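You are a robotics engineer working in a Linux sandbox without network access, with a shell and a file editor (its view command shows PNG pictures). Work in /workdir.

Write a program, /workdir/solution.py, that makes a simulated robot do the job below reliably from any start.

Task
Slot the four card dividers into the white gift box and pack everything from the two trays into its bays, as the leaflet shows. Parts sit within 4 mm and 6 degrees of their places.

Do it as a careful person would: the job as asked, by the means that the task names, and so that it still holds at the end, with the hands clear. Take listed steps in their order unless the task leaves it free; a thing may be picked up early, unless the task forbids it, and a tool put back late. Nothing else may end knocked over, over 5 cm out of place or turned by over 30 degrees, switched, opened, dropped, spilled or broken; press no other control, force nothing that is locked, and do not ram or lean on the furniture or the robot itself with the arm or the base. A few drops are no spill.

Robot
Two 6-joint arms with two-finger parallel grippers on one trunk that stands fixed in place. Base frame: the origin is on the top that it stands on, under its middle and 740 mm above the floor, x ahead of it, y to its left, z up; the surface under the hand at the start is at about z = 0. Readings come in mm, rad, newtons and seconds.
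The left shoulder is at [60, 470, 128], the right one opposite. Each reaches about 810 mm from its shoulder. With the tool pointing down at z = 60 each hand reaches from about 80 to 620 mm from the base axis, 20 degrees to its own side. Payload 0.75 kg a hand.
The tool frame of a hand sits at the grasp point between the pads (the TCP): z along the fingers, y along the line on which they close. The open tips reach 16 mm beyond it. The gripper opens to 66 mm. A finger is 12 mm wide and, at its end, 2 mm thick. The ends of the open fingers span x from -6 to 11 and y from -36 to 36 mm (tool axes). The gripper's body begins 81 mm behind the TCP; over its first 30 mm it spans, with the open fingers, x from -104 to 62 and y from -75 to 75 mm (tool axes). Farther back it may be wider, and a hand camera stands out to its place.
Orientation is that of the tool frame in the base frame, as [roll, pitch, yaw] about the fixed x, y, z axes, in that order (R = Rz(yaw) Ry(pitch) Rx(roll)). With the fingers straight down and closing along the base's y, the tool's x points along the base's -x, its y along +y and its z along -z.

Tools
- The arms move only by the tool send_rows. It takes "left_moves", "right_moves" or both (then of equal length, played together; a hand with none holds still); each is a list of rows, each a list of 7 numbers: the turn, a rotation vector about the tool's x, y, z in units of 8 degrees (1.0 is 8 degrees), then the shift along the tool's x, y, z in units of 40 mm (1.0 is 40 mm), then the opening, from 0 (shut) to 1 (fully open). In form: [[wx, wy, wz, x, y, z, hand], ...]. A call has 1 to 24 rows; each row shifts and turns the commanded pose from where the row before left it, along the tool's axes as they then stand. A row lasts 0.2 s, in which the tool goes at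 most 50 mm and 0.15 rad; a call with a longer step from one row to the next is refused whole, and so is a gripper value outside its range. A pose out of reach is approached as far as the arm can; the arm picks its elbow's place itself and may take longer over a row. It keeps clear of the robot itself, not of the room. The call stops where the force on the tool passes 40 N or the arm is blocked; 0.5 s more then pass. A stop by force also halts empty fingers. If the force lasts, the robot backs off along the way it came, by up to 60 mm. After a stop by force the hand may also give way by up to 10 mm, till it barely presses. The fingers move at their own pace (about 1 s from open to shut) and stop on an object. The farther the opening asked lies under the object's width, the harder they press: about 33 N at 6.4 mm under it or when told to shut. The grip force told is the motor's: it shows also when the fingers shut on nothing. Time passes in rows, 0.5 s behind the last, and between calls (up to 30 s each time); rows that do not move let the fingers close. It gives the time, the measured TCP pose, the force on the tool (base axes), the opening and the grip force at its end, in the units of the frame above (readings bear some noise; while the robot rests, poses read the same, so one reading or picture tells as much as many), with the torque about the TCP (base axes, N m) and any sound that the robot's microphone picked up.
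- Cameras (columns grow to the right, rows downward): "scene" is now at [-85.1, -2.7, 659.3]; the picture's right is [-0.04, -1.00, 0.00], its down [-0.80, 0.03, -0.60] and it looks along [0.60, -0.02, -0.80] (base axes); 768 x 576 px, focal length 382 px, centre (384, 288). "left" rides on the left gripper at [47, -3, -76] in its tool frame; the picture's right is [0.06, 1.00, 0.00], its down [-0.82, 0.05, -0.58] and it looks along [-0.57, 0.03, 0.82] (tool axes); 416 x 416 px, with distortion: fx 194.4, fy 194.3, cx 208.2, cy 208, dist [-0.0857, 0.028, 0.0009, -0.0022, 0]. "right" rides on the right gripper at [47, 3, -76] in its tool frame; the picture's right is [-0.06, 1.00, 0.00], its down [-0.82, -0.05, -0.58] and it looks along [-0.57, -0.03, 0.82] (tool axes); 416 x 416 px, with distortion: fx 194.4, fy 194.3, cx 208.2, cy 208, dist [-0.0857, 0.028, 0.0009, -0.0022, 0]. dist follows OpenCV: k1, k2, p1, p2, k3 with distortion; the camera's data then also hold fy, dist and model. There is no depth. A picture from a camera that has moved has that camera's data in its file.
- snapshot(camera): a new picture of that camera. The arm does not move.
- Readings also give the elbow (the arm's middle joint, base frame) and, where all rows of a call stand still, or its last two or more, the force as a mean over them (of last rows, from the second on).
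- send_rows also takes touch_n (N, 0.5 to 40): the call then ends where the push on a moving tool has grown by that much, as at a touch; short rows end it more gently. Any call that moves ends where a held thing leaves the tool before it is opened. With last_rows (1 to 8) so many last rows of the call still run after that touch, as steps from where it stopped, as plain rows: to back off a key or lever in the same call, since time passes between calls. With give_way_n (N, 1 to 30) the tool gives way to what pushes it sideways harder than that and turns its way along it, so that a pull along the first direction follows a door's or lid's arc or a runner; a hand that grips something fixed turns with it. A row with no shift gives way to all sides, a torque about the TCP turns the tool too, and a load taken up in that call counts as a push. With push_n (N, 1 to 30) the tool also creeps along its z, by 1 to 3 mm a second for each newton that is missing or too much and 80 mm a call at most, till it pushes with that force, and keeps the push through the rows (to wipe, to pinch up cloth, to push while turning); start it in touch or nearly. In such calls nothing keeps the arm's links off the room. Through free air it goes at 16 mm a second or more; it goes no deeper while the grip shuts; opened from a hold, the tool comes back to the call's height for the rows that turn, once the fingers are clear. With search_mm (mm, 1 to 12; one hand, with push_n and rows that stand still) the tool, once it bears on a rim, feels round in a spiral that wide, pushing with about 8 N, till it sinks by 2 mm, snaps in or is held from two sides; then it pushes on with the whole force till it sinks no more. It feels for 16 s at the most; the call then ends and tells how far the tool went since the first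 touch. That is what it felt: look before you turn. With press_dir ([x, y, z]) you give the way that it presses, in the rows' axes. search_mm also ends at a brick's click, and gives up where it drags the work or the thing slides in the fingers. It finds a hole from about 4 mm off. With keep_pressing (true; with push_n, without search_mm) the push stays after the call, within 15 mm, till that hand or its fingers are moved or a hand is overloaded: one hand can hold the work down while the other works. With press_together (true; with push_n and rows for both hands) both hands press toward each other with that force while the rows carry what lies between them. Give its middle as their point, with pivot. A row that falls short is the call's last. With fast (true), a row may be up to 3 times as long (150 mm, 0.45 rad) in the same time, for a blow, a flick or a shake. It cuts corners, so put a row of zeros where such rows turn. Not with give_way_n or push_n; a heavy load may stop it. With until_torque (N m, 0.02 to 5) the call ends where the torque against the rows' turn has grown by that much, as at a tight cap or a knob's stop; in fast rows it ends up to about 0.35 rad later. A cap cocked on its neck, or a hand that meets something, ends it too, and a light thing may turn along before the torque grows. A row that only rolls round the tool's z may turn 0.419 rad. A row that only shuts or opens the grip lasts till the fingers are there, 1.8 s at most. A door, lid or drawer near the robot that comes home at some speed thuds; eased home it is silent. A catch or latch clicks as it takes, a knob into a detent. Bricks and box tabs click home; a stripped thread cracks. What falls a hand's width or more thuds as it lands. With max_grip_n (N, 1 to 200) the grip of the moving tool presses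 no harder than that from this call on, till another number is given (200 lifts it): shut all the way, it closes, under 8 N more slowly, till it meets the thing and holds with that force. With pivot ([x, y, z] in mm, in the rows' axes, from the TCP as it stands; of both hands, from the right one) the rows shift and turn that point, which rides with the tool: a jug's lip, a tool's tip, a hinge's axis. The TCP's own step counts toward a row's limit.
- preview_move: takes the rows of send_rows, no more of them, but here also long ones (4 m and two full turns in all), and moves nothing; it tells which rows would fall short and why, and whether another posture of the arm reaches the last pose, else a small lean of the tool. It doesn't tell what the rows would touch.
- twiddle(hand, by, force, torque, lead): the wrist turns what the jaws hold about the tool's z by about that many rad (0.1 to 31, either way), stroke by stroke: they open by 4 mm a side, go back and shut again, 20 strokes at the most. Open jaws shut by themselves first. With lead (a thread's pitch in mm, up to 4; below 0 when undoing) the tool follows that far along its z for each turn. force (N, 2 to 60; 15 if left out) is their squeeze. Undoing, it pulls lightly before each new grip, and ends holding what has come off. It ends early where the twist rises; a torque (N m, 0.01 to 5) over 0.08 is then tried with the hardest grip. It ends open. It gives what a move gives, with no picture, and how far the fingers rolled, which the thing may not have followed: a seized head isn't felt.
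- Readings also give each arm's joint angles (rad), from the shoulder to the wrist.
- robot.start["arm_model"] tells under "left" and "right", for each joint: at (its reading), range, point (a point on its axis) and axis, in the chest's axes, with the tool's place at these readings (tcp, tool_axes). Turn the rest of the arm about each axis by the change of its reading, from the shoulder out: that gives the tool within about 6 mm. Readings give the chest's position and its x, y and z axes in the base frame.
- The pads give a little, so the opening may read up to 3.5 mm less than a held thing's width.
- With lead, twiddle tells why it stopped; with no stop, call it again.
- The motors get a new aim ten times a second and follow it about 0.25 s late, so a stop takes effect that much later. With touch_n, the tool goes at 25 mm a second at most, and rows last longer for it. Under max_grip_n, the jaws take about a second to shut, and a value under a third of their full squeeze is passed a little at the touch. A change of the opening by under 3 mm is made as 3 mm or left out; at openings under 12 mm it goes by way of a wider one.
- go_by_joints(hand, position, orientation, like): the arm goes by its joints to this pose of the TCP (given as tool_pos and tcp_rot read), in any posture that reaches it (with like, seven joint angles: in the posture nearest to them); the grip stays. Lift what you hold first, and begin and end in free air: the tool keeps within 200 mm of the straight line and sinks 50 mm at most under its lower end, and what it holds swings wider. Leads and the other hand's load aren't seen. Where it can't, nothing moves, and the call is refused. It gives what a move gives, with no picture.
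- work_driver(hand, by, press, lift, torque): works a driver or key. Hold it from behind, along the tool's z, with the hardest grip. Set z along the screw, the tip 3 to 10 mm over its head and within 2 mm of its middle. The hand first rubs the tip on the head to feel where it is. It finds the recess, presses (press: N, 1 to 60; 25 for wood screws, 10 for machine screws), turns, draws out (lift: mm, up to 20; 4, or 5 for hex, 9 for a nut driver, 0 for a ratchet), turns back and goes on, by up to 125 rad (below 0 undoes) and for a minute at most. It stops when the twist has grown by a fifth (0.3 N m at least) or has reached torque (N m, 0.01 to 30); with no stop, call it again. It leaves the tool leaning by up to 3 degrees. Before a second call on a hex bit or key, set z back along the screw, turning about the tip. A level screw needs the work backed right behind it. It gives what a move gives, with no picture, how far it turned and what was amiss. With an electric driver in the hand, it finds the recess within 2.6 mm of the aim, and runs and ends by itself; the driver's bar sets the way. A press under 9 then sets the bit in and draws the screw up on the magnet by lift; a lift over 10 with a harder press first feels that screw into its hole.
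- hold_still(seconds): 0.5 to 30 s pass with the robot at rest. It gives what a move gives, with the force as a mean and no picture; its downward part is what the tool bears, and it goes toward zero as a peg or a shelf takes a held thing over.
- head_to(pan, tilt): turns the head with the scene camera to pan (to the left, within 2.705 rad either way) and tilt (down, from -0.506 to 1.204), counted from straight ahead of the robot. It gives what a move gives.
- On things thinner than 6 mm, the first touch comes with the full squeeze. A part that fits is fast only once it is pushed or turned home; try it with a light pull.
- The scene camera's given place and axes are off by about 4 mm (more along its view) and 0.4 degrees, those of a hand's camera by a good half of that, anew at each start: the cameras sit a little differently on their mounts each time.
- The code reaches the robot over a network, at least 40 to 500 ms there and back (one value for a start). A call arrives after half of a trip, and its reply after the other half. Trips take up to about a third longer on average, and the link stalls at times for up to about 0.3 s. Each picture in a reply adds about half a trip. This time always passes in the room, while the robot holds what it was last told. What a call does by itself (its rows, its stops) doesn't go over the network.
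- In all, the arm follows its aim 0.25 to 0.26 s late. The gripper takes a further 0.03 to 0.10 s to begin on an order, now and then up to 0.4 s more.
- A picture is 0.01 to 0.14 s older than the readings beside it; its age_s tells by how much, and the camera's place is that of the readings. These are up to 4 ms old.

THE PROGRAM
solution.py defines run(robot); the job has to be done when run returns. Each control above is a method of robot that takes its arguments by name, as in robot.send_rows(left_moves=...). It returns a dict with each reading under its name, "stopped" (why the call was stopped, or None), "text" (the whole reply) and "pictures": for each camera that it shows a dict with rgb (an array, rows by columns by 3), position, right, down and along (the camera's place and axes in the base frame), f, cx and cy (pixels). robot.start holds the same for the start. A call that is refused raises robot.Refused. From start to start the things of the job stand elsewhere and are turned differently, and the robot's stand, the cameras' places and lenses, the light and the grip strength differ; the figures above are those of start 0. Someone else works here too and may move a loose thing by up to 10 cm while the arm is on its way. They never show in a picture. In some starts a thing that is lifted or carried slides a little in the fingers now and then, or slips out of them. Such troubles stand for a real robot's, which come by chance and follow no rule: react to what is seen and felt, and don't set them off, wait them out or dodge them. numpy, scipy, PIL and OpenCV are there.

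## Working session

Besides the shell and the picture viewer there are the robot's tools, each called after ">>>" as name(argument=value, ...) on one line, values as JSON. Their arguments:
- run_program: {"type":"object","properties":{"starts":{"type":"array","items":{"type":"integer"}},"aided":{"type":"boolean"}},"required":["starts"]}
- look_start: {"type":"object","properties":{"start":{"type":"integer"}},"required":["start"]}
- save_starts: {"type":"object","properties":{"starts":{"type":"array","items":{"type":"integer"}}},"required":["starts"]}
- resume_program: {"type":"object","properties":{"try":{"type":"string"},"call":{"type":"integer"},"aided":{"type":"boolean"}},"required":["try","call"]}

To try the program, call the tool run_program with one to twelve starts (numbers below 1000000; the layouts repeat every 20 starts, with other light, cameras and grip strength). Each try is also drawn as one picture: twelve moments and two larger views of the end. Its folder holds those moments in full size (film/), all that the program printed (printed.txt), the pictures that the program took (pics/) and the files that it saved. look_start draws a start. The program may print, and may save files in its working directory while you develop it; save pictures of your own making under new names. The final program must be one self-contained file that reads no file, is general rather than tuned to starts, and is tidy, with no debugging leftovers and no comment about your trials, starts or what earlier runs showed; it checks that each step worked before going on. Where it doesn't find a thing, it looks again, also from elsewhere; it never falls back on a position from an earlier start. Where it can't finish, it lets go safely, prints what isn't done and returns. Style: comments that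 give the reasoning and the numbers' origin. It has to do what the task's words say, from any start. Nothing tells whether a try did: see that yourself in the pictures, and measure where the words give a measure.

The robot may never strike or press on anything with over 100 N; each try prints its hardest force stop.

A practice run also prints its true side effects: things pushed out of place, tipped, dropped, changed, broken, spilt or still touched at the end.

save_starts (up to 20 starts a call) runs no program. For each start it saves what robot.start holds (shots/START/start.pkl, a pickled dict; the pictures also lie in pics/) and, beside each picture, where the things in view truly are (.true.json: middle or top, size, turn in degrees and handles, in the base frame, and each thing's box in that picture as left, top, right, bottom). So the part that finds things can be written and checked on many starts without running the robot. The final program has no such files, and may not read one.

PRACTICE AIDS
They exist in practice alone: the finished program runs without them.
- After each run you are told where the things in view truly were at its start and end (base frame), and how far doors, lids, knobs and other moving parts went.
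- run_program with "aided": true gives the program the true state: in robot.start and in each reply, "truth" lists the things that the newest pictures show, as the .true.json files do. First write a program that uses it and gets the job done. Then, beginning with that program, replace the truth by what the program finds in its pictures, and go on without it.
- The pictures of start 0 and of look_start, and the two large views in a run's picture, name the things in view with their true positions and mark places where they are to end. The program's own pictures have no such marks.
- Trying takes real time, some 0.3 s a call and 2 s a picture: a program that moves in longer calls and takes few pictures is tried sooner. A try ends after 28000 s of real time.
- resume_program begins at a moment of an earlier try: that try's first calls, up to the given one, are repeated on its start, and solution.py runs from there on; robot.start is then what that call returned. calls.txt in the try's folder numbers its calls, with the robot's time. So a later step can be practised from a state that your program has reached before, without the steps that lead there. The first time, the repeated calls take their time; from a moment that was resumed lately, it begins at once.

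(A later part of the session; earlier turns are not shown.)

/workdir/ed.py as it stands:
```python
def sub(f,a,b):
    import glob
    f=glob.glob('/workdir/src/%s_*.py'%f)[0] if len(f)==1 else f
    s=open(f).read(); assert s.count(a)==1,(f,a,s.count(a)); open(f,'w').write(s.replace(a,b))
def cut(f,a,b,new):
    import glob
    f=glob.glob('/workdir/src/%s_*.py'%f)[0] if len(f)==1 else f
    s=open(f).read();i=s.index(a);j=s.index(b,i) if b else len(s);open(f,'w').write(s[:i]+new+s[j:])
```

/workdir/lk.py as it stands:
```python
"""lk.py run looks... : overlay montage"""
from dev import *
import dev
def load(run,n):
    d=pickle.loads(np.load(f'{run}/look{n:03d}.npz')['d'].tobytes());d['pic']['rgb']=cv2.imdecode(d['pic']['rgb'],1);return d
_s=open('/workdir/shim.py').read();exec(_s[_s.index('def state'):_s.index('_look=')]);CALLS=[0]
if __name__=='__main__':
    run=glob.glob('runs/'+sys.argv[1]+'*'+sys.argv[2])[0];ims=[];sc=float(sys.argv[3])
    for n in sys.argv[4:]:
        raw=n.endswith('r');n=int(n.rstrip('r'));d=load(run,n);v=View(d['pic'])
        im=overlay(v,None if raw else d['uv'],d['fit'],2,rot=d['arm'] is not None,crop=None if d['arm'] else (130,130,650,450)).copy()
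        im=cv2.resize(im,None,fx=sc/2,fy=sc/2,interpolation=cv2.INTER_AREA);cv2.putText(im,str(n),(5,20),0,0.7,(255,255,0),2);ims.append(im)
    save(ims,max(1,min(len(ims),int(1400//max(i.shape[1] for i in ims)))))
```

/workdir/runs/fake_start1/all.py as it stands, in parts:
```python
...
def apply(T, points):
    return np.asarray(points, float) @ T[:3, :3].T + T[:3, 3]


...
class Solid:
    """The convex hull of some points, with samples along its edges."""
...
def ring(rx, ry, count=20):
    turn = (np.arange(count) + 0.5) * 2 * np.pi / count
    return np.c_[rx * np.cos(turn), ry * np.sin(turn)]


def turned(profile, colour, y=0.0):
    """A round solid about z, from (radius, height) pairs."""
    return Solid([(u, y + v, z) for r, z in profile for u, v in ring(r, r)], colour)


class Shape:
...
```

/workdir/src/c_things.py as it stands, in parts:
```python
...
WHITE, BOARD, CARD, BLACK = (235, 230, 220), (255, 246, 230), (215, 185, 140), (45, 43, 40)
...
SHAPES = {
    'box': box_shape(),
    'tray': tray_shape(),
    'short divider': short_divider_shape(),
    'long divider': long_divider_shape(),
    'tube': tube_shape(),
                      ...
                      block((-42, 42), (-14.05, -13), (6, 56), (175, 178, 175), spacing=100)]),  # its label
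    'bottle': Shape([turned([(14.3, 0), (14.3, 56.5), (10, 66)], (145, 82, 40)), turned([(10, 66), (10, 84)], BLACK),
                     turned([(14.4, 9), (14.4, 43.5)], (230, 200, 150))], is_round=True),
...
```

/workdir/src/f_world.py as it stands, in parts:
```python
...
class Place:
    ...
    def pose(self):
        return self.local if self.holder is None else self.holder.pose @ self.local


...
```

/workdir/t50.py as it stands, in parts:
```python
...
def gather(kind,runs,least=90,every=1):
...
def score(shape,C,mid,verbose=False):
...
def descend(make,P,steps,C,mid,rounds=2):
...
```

```bash
cd /workdir && python3 - <<'E'
from ed import *
cut('c',"    'bottle': Shape","}",'''    'bottle': Shape([turned([(13, 0), (14.1, 1), (14.1, 55), (9.5, 66)], (170, 95, 48)),
                     turned([(10, 66), (10, 83.7), (9.7, 84)], BLACK),
                     turned([(14.2, 11.5), (14.2, 43.5)], (255, 230, 175))], is_round=True),
''')
E
for s in 3 5; do grep -n "tube" runs/021_start$s/log.txt | grep -A8 "PLACED tube" | grep -B1 "PLACED\|EASED\|ease" | cut -c1-130; done; grep -n -B3 "PLACED tube" runs/021_start[35]/log.txt | grep look | cut -c1-70
```

```text
291:[381 584s] PLACED tube 0.65/98 [-1.8 -1.5 -0.1 -0.   0.   0.9]
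292:[381 584s] == ease tube [-3.8 -1.5 -0.1 -0.   0.   0.9]
--
305:[406 627s]  follow tube 0.70/135 on 0.77 TRUE [ 31.1 106.1  18.4] yaw 0 tilt 2 est [ 33.  105.5  17.2]
306:[406 627s] EASED tube 0.70/135 [-1.2  0.6 -0.4  0.1  0.1  0.7]
--
--
339:[448 689s] PLACED tube 0.62/99 [-0.6  0.8  0.1 -0.  -0.2  0.1]
340:[448 689s] == ease tube [-2.6  0.8  0.1 -0.  -0.2  0.1]
--
353:[472 732s]  follow tube 0.57/139 on 0.76 TRUE [33.4 55.2 18.4] yaw 0 tilt 2 est [34.9 55.4 17.2]
354:[472 732s] EASED tube 0.57/139 [ 0.6 -2.4 -0.4 -0.1  0.5  0. ]
272:[358 609s] PLACED tube 0.93/114 [-0.3 -0.5 -0.  -0.   0.3  0.2]
--
--
312:[403 692s] PLACED tube 0.75/106 [-1.4 -0.6 -0.1 -0.  -0.4  1.1]
313:[403 692s] == ease tube [-3.4 -0.6 -0.1 -0.  -0.4  1.1]
--
325:[426 737s]  follow tube 0.67/135 on 0.77 TRUE [ 29.7 103.5  17.8] yaw 1 tilt 2 est [ 33.2 104.   17.2]
326:[426 737s] EASED tube 0.67/135 [-0.8 -0.9 -0.4  0.  -0.3  0.8]
--
--
358:[466 803s] PLACED tube 0.77/106 [-1.1  0.  -0.  -0.  -0.2 -0.5]
359:[466 803s] == ease tube [-3.1  0.  -0.  -0.  -0.2 -0.5]
--
370:[488 847s]  follow tube 0.72/134 on 0.76 TRUE [30.  58.5 18.2] yaw 0 tilt 2 est [32.6 57.9 17.4]
371:[488 847s] EASED tube 0.72/134 [-1.5  0.1 -0.3  0.  -0.3  0.1]
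runs/021_start3/log.txt-288-[381 584s] look 133 right fit 0.76 innov 0
runs/021_start3/log.txt-289-[381 584s] look 134 left fit 0.66 innov 0.
runs/021_start3/log.txt-336-[448 689s] look 150 right fit 0.82 innov 0
runs/021_start3/log.txt-337-[448 689s] look 151 left fit 0.67 innov 0.
runs/021_start5/log.txt-270-[358 609s] look 122 right fit 0.69 innov 0
runs/021_start5/log.txt-309-[403 692s] look 137 left fit 0.82 innov 0.
runs/021_start5/log.txt-310-[403 692s] look 138 right fit 0.68 innov 0
runs/021_start5/log.txt-355-[466 803s] look 154 right fit 0.80 innov 0
runs/021_start5/log.txt-356-[466 803s] look 155 left fit 0.71 innov 0.
```

```bash
cd /workdir && python3 - <<'E'
from lk import *
d=load('runs/021_start5',155);tr=d['truth'];tr=tr['things'] if isinstance(tr,dict) else tr
d=load('runs/021_start5',154);tr=d['truth'];tr=tr['things'] if isinstance(tr,dict) else tr
print([x for x in tr if 'tube' in x['name']][:1])
E
sed -n 296,312p runs/021_start5/log.txt | grep -v look | cut -c1-140; rm -f v/a.png; python3 lz2.py 460 -30 95 35 127 021:5:154 021:5:155 021:5:158 021:5:154r 021:5:155r 021:5:158r
```

```text
[{'name': 'cream gift tube', 'centre': [362.0, 63.0, 18.0], 'size': [39.0, 112.0, 28.0], 'yaw': -88.0, 'tilt': 2, 'foot_top_z': [2.0, 34.0]}]
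[386 670s]  follow tube 0.60/172 on 0.72 TRUE [ 30.5 103.7  84.8] yaw 0 tilt 9 est [ 32.3 103.4  84.2]
[386 670s] inspect z 71.9 off [ 0.1  0.5 -0.2  0.1  0.2 -0.2] miss 0.7 slid 0.5 inhand [-0.3 -0.4  0.2]
[392 679s]  follow tube 0.51/179 on 0.68 TRUE [ 30.5 102.6  56.7] yaw 0 tilt 9 est [ 31.5 102.7  55.6]
[392 679s] inspect z 43.4 off [-0.7 -0.2 -0.3  0.1  0.5 -0.1] miss 0.7 slid 0.5 inhand [-0.5 -0.2  0.4]
[396 684s]  follow tube 0.50/162 on 0.65 TRUE [ 29.4 102.6  41.7] yaw 1 tilt 9 est [ 31.3 102.7  40.4]
[396 684s] inspect z 28.3 off [-0.9 -0.1 -0.2  0.1  0.3  0.2] miss 0.9 slid 0.3 inhand [-0.6 -0.1  0.6]
[398 686s]  opened TRUE [ 29.4 104.6  17.7] yaw 1 tilt 2 est [ 31.3 102.7  40.2]
[403 692s]  follow tube 0.75/106 on 0.74 TRUE [ 29.4 104.6  17.8] yaw 1 tilt 2 est [ 30.6 104.3  17.5]
[403 692s] PLACED tube 0.75/106 [-1.4 -0.6 -0.1 -0.  -0.4  1.1]
```

View /workdir/v/a.png

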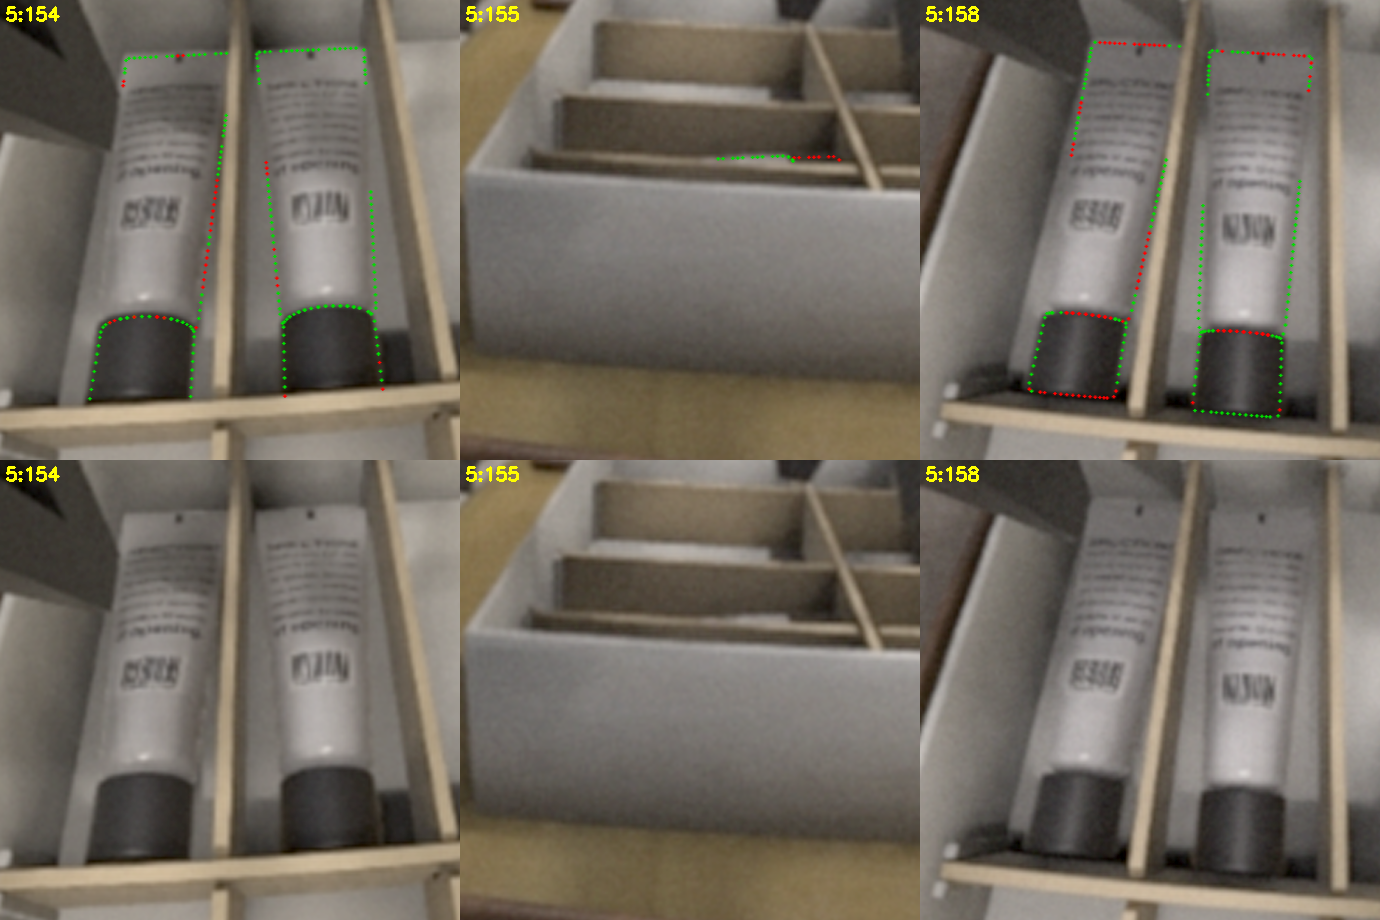

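```bash
cd /workdir && cat > t60.py <<'E'
from t50 import *
def tube(z,pitch,rc,x0,x1,rs,xs,x2,w,g,c):
    lying = pose(z=z, pitch=pitch)
    cap, shoulder = ([(x, u, v) for x, r in profile for u, v in ring(r, r)]
                     for profile in ([(x0, rc-c), (x0+c, rc), (x1, rc)], [(x1, rc-.1), (xs, rs)]))
    crimp = list(itertools.product([x2], (-w, w), (-0.4, 0.4)))
    return Shape([Solid(apply(lying, cap), BLACK), Solid(apply(lying, shoulder + crimp), np.array(WHITE)*g)])
C=gather('tube',['021_start3','021_start4','021_start5','019_start4','019_start5','018_start1'],60)
C=[c for i,c in enumerate(C) if c['where']!='hand' or i%4==0];print(len(C));mid=np.array([-1.3,0,14.])
P=dict(z=10.3,pitch=4.7,rc=11.5,x0=-56,x1=-38,rs=12.3,xs=-35.5,x2=56,w=19.5,g=1,c=.7)
descend(tube,P,dict(z=.8,pitch=.8,rc=.3,x0=.5,x1=.5,rs=.4,x2=.7,w=.5,g=.1),C,mid,3)
E
export OMP_NUM_THREADS=1 OPENBLAS_NUM_THREADS=1; time python3 t60.py
```

```text
96
   box 24 match 0.66 min 0.53 pts 128 est-true [ 0.6  0.1 -0.3] sd [0.8 0.5 0.3]
   hand 19 match 0.44 min 0.13 pts 144 est-true [ 0.1 -0.  -0.7] sd [1.1 0.8 1.4]
   table 17 match 0.82 min 0.00 pts 174 est-true [-3.4 -2.7  0.1] sd [ 9.9 11.7  0.2]
   tray 36 match 0.89 min 0.61 pts 177 est-true [-0.4 -0.2 -0.5] sd [0.5 0.4 0.3]
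0.750 {'z': 10.3, 'pitch': 4.7, 'rc': 11.8, 'x0': -56, 'x1': -38, 'rs': 11.5, 'xs': -35.5, 'x2': 55.3, 'w': 20.0, 'g': 1, 'c': 0.7}
0.751 {'z': 10.3, 'pitch': 4.7, 'rc': 11.8, 'x0': -56.5, 'x1': -38, 'rs': 11.5, 'xs': -35.5, 'x2': 55.3, 'w': 20.0, 'g': 1, 'c': 0.7}
0.756 {'z': 9.5, 'pitch': 4.7, 'rc': 11.8, 'x0': -56.5, 'x1': -38, 'rs': 11.5, 'xs': -35.5, 'x2': 56.0, 'w': 20.0, 'g': 1, 'c': 0.7}
   box 24 match 0.70 min 0.59 pts 126 est-true [ 0.6  0.1 -0.3] sd [0.8 0.5 0.3]
   hand 19 match 0.45 min 0.13 pts 146 est-true [ 0.9  0.  -0.9] sd [1.  0.7 1.2]
   table 17 match 0.85 min 0.00 pts 174 est-true [-2.9 -2.7  0. ] sd [10.  11.8  0.2]
   tray 36 match 0.91 min 0.60 pts 175 est-true [ 0.2 -0.2 -0.6] sd [0.6 0.4 0.3]
real	0m50.760s
user	0m50.546s
sys	0m0.176s
```

```bash
cd /workdir && for r in 018_start1 018_start2 019_start3 019_start4 019_start5 019_start6 021_start3 021_start4 021_start5 021_start6; do echo $r; grep -B1 "PLACED tube\|EASED tube" runs/$r/log.txt | grep -v "^--" | paste - - | grep -v "TRUE \[-" | sed 's/.*TRUE//; s/\[[0-9]* [0-9]*s\]//' | cut -c1-150; done; grep -h "PLACED tube" runs/016*/log.txt | cut -d' ' -f5- | tr '\n' ';'; grep -h "TROUBLE.*tube" runs/01[6-9]*/log.txt | cut -d' ' -f3- | sort | uniq -c
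```

```text
018_start1
 [ 31.  104.   17.9] yaw -1 tilt 2 est [ 32.7 104.2  17.2]	 PLACED tube 0.46/102 [ 0.7 -0.8 -0.5 -0.1 -0.1 -1.6]
 [28.5 58.3 18. ] yaw 0 tilt 2 est [30.4 58.4 17.1]	 PLACED tube 0.60/100 [-1.5  0.7 -0.5  0.1 -0.4  0.5]
018_start2
 [ 30.4 101.9  18.2] yaw 1 tilt 2 est [ 31.5 102.   17.3]	 PLACED tube 0.65/92 [-0.6 -2.8 -0.4  0.3  0.2  1.5]
 [30.2 54.8 18.1] yaw 0 tilt 2 est [32.  55.7 17.6]	 PLACED tube 0.54/90 [-0.1 -2.1 -0.1  0.1  0.5  0.8]
019_start3
019_start4
 [ 29.1 104.1  18.2] yaw 0 tilt 2 est [ 31.2 104.7  17.4]	 PLACED tube 0.66/22 [-1.6 -0.2 -0.3 -0.   0.2  0.8]
 [30.7 57.8 18. ] yaw 0 tilt 2 est [32.  58.8 17.5]	 PLACED tube 0.87/16 [-0.9  1.  -0.2  0.   0.3 -0.4]
019_start5
 [ 30.3 104.3  17.9] yaw 2 tilt 2 est [ 32.1 104.   17.5]	 PLACED tube 0.69/25 [-0.6 -0.9 -0.2 -0.  -0.3  2.3]
 [29.3 58.4 18.2] yaw 0 tilt 2 est [31.9 57.9 17.6]	 PLACED tube 0.73/22 [-0.9  0.1 -0.1  0.  -0.3  0.8]
019_start6
021_start3
 [ 29.3 102.9  18.3] yaw 0 tilt 2 est [ 30.4 103.4  17.5]	 PLACED tube 0.65/98 [-1.8 -1.5 -0.1 -0.   0.   0.9]
 [ 31.1 106.1  18.4] yaw 0 tilt 2 est [ 33.  105.5  17.2]	 EASED tube 0.70/135 [-1.2  0.6 -0.4  0.1  0.1  0.7]
 [31.3 58.8 18.3] yaw 0 tilt 2 est [31.5 58.6 17.7]	 PLACED tube 0.62/99 [-0.6  0.8  0.1 -0.  -0.2  0.1]
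 [33.4 55.2 18.4] yaw 0 tilt 2 est [34.9 55.4 17.2]	 EASED tube 0.57/139 [ 0.6 -2.4 -0.4 -0.1  0.5  0. ]
021_start4
 [ 29.6 104.4  18.1] yaw 1 tilt 2 est [ 31.  104.6  17.5]	 PLACED tube 0.67/107 [-1.2 -0.3 -0.2  0.1 -0.1  1.5]
 [ 32.8 103.6  18. ] yaw 1 tilt 2 est [ 34.1 104.2  17.1]	 EASED tube 0.67/131 [-0.1 -0.6 -0.5  0.1  0.6  0.8]
 [30.9 59.3 17.8] yaw 0 tilt 2 est [31.5 58.5 17.3]	 PLACED tube 0.66/106 [-0.6  0.7 -0.3 -0.   0.2 -0.6]
 [33.1 56.5 17.9] yaw 0 tilt 2 est [34.  57.2 17. ]	 EASED tube 0.59/140 [-0.2 -0.6 -0.6  0.   0.1  0.3]
021_start5
 [ 29.4 104.6  17.8] yaw 1 tilt 2 est [ 30.6 104.3  17.5]	 PLACED tube 0.75/106 [-1.4 -0.6 -0.1 -0.  -0.4  1.1]
 [ 29.7 103.5  17.8] yaw 1 tilt 2 est [ 33.2 104.   17.2]	 EASED tube 0.67/135 [-0.8 -0.9 -0.4  0.  -0.3  0.8]
 [30.1 57.5 18.2] yaw 0 tilt 2 est [31.  57.8 17.6]	 PLACED tube 0.77/106 [-1.1  0.  -0.  -0.  -0.2 -0.5]
 [30.  58.5 18.2] yaw 0 tilt 2 est [32.6 57.9 17.4]	 EASED tube 0.72/134 [-1.5  0.1 -0.3  0.  -0.3  0.1]
021_start6
 [ 29.5 106.   17.8] yaw -4 tilt 2 est [ 31.2 107.2  17.5]	 PLACED tube 0.75/106 [-0.8  2.3 -0.1 -0.1 -0.4 -2.2]
 [ 31.6 107.   17.8] yaw -4 tilt 2 est [ 32.3 106.8  17.3]	 EASED tube 0.83/111 [-1.8  1.8 -0.3 -0.2 -0.3 -3.6]
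 [ 32.6 108.1  17.8] yaw -3 tilt 2 est [ 33.1 108.   17. ]	 EASED tube 0.81/114 [-1.   3.  -0.6 -0.1 -0.  -3. ]
 [ 32.6 105.8  17.8] yaw 1 tilt 2 est [ 33.5 105.5  16.9]	 EASED tube 0.83/111 [-0.7  0.6 -0.7 -0.1  0.3  0.8]
 [29.6 56.7 17.6] yaw -1 tilt 2 est [31.  57.  17.6]	 PLACED tube 0.82/104 [-1.  -0.8  0.   0.  -0.6 -1.6]
 [32.6 58.8 17.8] yaw -1 tilt 2 est [33.4 59.4 17.4]	 EASED tube 0.67/134 [-0.7  1.6 -0.3  0.1 -0.3 -1.3]
      1 TROUBLE the fingers met something above the tube
      1 TROUBLE the tube does not go into its place
      1 TROUBLE the tube has moved
      2 TROUBLE the tube is not where it was
```

```bash
cd /workdir && cat > t60.py <<'E'
from t50 import *
import t34
def tube(n,d,z=10.3,pitch=4.7,rc=11.7,x0=-56.3,x1=-38,rs=12,xs=-34.5,x2=55.6,w=19.5,g=1,c=.7):
    lying = pose(z=z, pitch=pitch)
    cap, shoulder = ([(x, u, v) for x, r in profile for u, v in ring(r, r)]
                     for profile in ([(x0, rc-c), (x0+c, rc), (x1, rc),(x1+n,rc-d)], [(x1+n, rc-d), (xs, rs)]))
    crimp = list(itertools.product([x2], (-w, w), (-0.4, 0.4)))
    return Shape([Solid(apply(lying, cap), BLACK), Solid(apply(lying, shoulder + crimp), np.array(WHITE)*g)])
C=gather('tube',['021_start3','021_start4','021_start5','021_start6'],60)
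C=[c for i,c in enumerate(C) if c['where'] in ('box','tray') or (c['where']=='hand' and i%4==0)];print(len(C));mid=np.array([-1.3,0,14.])
score(SHAPES['tube'],C,mid,True)
for n,d in ((0.6,0.6),(1.2,1.2),(1.8,1.5)):
    print(n,d);score(tube(n,d),C,mid,True)
E
export OMP_NUM_THREADS=1 OPENBLAS_NUM_THREADS=1; time python3 t60.py
```

```text
63
   box 28 match 0.69 min 0.53 pts 128 est-true [ 0.4  0.1 -0.2] sd [0.8 0.4 0.4]
   hand 11 match 0.54 min 0.42 pts 147 est-true [ 0.2  0.1 -1.2] sd [0.8 0.7 1.1]
   tray 24 match 0.91 min 0.85 pts 177 est-true [-0.1 -0.1 -0.3] sd [0.7 0.3 0.3]
0.6 0.6
   box 28 match 0.73 min 0.60 pts 127 est-true [ 0.   0.1 -0.2] sd [0.7 0.4 0.4]
   hand 11 match 0.57 min 0.41 pts 144 est-true [ 0.4  0.1 -1.6] sd [0.7 0.6 1. ]
   tray 24 match 0.91 min 0.85 pts 172 est-true [ 0.  -0.1 -0.5] sd [0.6 0.3 0.2]
1.2 1.2
   box 28 match 0.73 min 0.57 pts 126 est-true [-0.2  0.1 -0.2] sd [0.7 0.4 0.4]
   hand 11 match 0.59 min 0.41 pts 144 est-true [ 0.4  0.1 -1.7] sd [0.7 0.6 1. ]
   tray 24 match 0.89 min 0.84 pts 171 est-true [-0.1 -0.1 -0.6] sd [0.6 0.3 0.2]
1.8 1.5
   box 28 match 0.71 min 0.55 pts 115 est-true [-0.5  0.1 -0.2] sd [0.6 0.4 0.3]
   hand 11 match 0.57 min 0.41 pts 138 est-true [ 0.3  0.  -1.9] sd [0.7 0.7 1.1]
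   tray 24 match 0.85 min 0.78 pts 163 est-true [ 0.1 -0.1 -0.4] sd [0.7 0.3 0.3]
real	0m5.703s
user	0m5.230s
sys	0m0.314s
```

```bash
cd /workdir && python3 - <<'E'
from ed import *
cut('c',"    cap, shoulder = (","    return Shape([Solid(apply(lying, cap)",'''    profiles = [(-56.3, 11), (-55.6, 11.7), (-38, 11.7), (-36.8, 10.5)], [(-36.8, 10.5), (-34.5, 12)]
    cap, shoulder = ([(x, u, v) for x, r in profile for u, v in ring(r, r)] for profile in profiles)
    crimp = list(itertools.product([55.6], (-19.5, 19.5), (-0.4, 0.4)))
''')
E
sed -n 313,326p runs/021_start5/log.txt | grep -v look | cut -c1-120; sed -n 359,371p runs/021_start5/log.txt | grep -v look | cut -c1-120;  sed -n 340,354p runs/021_start3/log.txt | grep -v look | cut -c1-120; grep -h "== ease\|EASED\| drag" runs/021*/log.txt | grep -A2 "ease [^t]\|ease t[oe]" | grep -v "^--" | sed 's/\[[0-9]* [0-9]*s\]//' | paste - - - | tr -s ' ' | cut -c1-170
```

```text
[403 692s] == ease tube [-3.4 -0.6 -0.1 -0.  -0.4  1.1]
[408 704s]  follow tube 0.68/144 on 0.77 TRUE [ 29.7 104.5  17.8] yaw 1 tilt 2 est [ 31.2 104.2  17.4]
[417 724s]   force [ 0.  0. -3.] tip [362.5  64.4  21.6]
[418 726s]   force [ 0.  0. -3.] tip [362.7  64.3  21.8]
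[419 728s]   force [ 0.4  0.1 -3. ] tip [364.4  64.   21.7]
[420 729s]   force [ 0.8  0.2 -3. ] tip [365.9  64.1  21.9]
[421 731s]   force [ 0.  0. -3.] tip [366.2  64.2  21.9]
[421 731s]  drag [2.9 0.7 0. ] went [ 3.4 -0.3  0. ]
[426 737s]  follow tube 0.67/135 on 0.77 TRUE [ 29.7 103.5  17.8] yaw 1 tilt 2 est [ 33.2 104.   17.2]
[426 737s] EASED tube 0.67/135 [-0.8 -0.9 -0.4  0.  -0.3  0.8]
[466 803s] == ease tube [-3.1  0.  -0.  -0.  -0.2 -0.5]
[471 818s]  follow tube 0.72/144 on 0.75 TRUE [30.  57.5 18.2] yaw 0 tilt 2 est [31.9 57.8 17.4]
[480 836s]   force [ 0.  0. -3.] tip [363.8  18.3  21.1]
[481 838s]   force [ 0.  0. -3.] tip [364.8  18.1  21.2]
[482 840s]   force [ 0.3  0.  -3. ] tip [365.9  18.2  21.8]
[483 841s]   force [ 0.  0. -3.] tip [365.9  18.2  21.8]
[483 841s]  drag [2.3 0.1 0. ] went [ 2.1 -0.1  0. ]
[488 847s]  follow tube 0.72/134 on 0.76 TRUE [30.  58.5 18.2] yaw 0 tilt 2 est [32.6 57.9 17.4]
[488 847s] EASED tube 0.72/134 [-1.5  0.1 -0.3  0.  -0.3  0.1]
[448 689s] == ease tube [-2.6  0.8  0.1 -0.  -0.2  0.1]
[453 700s]  follow tube 0.56/145 on 0.76 TRUE [31.1 58.9 18.4] yaw 0 tilt 2 est [31.8 58.7 17.5]
[462 720s]   force [ 0.  0. -3.] tip [374.  -18.3  21.2]
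[463 721s]   force [ 0.  0. -3.] tip [374.2 -18.4  21.2]
[464 722s]   force [ 0.3 -0.2 -3. ] tip [374.2 -18.6  21.3]
[465 724s]   force [ 0.6 -0.3 -3. ] tip [376.  -18.8  21. ]
[466 726s]   force [ 0.9 -0.4 -3. ] tip [378.1 -21.4  21.8]
[467 727s]   force [ 0.  0. -3.] tip [376.9 -22.7  21.8]
[467 727s]  drag [ 2.2 -1.2  0. ] went [ 4. -3.  0.]
[472 732s]  follow tube 0.57/139 on 0.76 TRUE [33.4 55.2 18.4] yaw 0 tilt 2 est [34.9 55.4 17.2]
[472 732s] EASED tube 0.57/139 [ 0.6 -2.4 -0.4 -0.1  0.5  0. ]
 == ease charger [-2.3 0. -0.2 -0. 0. -2.1]	 drag [2.3 0.1 0. ] went [ 2.6 0.3 -0. ]	 EASED charger 0.68/60 [ 0.1 -0.2 -0.4 -0. -0. -1.5]
 == ease dental kit [-0.9 -2.8 -0. 0. 0.1 0.5]	 drag [ 2.2 2.9 -0. ] went [2.9 4.5 0. ]	 EASED dental kit 0.82/123 [-0.2 0.2 -0. 0.1 -0.1 0.5]
 == ease cotton buds [-2.9 1.7 -0.1 -0. -0. 0.2]	 drag [ 1.6 -2.1 0. ] went [ 1.2 -2.3 0. ]	 EASED cotton buds 0.69/166 [-1.9 1. -0.1 -0.3 0.1 0.2]
 == ease dental kit [ 1.1 -1.2 0.1 -0.5 -0.4 0.6]	 drag [-0.6 1.2 -0. ] went [-0.2 1.3 0. ]	 EASED dental kit 0.79/91 [ 0.4 -0.4 0. -0.5 -0.4 0.7]
 == ease cotton buds [-0.5 2.2 -0.1 -0.3 0. 0.2]	 drag [ 0.7 -2.5 0. ] went [-1.6 -2.8 0. ]	 EASED cotton buds 0.76/153 [-1.4 -0.3 -0.1 -0.5 0.1 -0.2]
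 == ease towel [ 0.3 -2.6 0. 0. 0.2 -0.1]	 drag [-0.2 2.7 0. ] went [1.2 3.9 0. ]	 EASED towel 0.81/218 [ 1.1 0.6 -0.3 0.1 0.3 -0.3]
 == ease dental kit [-3. -3.8 0.2 -0.2 -0.3 1. ]	 drag [ 2. 3.5 -0. ] went [2.5 3.9 0. ]	 EASED dental kit 0.78/130 [-0.5 -0.4 -0.1 -0.2 0.1 1.3]
 == ease cotton buds [-3. 3.3 0.1 -0.1 -0.2 0.4]	 drag [ 1.2 -3.3 0. ] went [ 0.9 -3.6 -0. ]	 EASED cotton buds 0.87/167 [-1.6 0.2 0.1 -0.2 0.1 0.3]
 == ease dental kit [ 0.7 -1.7 0.1 -0.6 0.1 1.2]	 drag [ 0.2 1.6 -0. ] went [0.1 1.5 0. ]	 EASED dental kit 0.80/130 [-0.9 -1.1 0.3 -0.6 -0.2 1.1]
 == ease cotton buds [-0.7 1.8 0.1 -0.1 0. 0.5]	 drag [ 0.6 -1.7 -0. ] went [ 0. -2.5 0. ]	 EASED cotton buds 0.76/138 [-0.6 -0.6 0.2 -0.2 -0. 0.1]
 == ease dental kit [-0.7 -1. 0.4 -0.6 -0.1 1. ]	 drag [ 0.8 0.8 -0. ] went [ 1.9 2.5 -0. ]	 EASED dental kit 0.84/130 [ 0.4 -0.3 0.4 -0.6 -0.2 0.3]
 == ease towel [-0.1 -2.6 -0. 0. 0.1 -0.4]	 drag [ 0.4 2.5 -0. ] went [ 1.1 3.7 -0. ]	 EASED towel 0.87/225 [ 0.8 0.7 -0.1 0. 0.2 -0.3]
 == ease dental kit [-2.2 -1.1 -0.1 -0.1 -0. 0.2]	 drag [1. 1.2 0. ] went [1.1 1.2 0. ]	 EASED dental kit 0.83/133 [-1.2 0.3 -0.1 -0.1 -0.1 0.4]
 == ease cotton buds [-2.3 2. -0.1 -0. -0.1 -0.2]	 drag [ 0.9 -2.1 0. ] went [ 2.2 -2.6 0. ]	 EASED cotton buds 0.73/171 [-0.6 1.1 -0.2 -0.4 -0. -0.1]
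 == ease cotton buds [ 0.2 2.6 -0.2 -0.4 -0. -0.1]	 drag [-0.1 -2.6 0. ] went [-1.2 -2.5 0. ]	 EASED cotton buds 0.81/172 [ 0.5 -0.3 -0.4 -0.6 0.2 -0.3]
 == ease towel [ 0.4 -3.4 -0.1 -0.3 0.2 0.3]	 drag [-0.8 3.2 0. ] went [ 0.2 3.4 -0. ]	 EASED towel 0.93/229 [ 0.7 -0.7 -0.2 -0.4 0.4 -0. ]
 == ease towel [ 0.7 -0.7 -0.2 -0.4 0.4 -0. ]	 drag [-0.9 0.6 0. ] went [-0.8 0.4 0. ]	 EASED towel 0.92/228 [-0.1 -0.3 -0.2 -0.4 0.5 -0.1]
 == ease dental kit [-2.4 -1.7 -0. -0.1 -0.1 0.1]	 drag [1.4 1.9 0. ] went [ 1.4 2.3 -0. ]	 EASED dental kit 0.69/131 [-1. 0.1 -0. -0.1 0. 0.2]
 == ease cotton buds [-2. 0.5 0. 0.1 -0.1 0. ]	 drag [ 0.9 -0.7 -0. ] went [ 0.9 -0.4 -0. ]	 EASED cotton buds 0.77/169 [-1.8 0.7 0.2 -0. 0.1 -0.2]
 == ease dental kit [ 0.3 -1.4 0.1 -0.9 -0.1 0.1]	 drag [-0.1 1.3 -0. ] went [-0. 1. -0.]	 EASED dental kit 0.82/128 [ 0. -1.4 0. -0.9 -0.2 0.2]
 == ease cotton buds [-0.8 2.2 0.2 0.1 0.1 0. ]	 drag [ 0.8 -2. -0. ] went [ 0.3 -2.1 -0. ]	 EASED cotton buds 0.81/167 [-1. 0.6 0.2 -0. 0.1 0.1]
 == ease cable [ 0.2 -2. -0.1 -0. 0.2 -0.2]	 drag [-0.1 2.9 0. ] went [ 1.1 4.2 -0. ]	 EASED cable 0.46/165 [ 0.6 -0.8 -0.2 0.1 0.5 1. ]
 == ease towel [ 1.3 -1.6 -0.1 0.1 0.2 -0.3]	 drag [-1.5 1.6 0. ] went [-0.9 1.8 0. ]	 EASED towel 0.92/224 [ 0.8 -0. -0.5 -0. 0.4 -0.4]
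 == ease towel [ 1.6 -1.5 -0.5 -0. 0.4 -0.4]	 drag [-1.9 1.6 0. ] went [-2. 1.4 0. ]	 EASED towel 0.94/224 [-0.3 -1.4 -0.5 -0.1 0.4 -0.4]
 == ease towel [-0.3 -1.4 -0.5 -0.1 0.4 -0.4]	 drag [0.2 1.3 0. ] went [ 0.2 1.3 -0. ]	 EASED towel 0.94/221 [-0.1 -0.7 -0.4 -0.2 0.4 -0.3]
```

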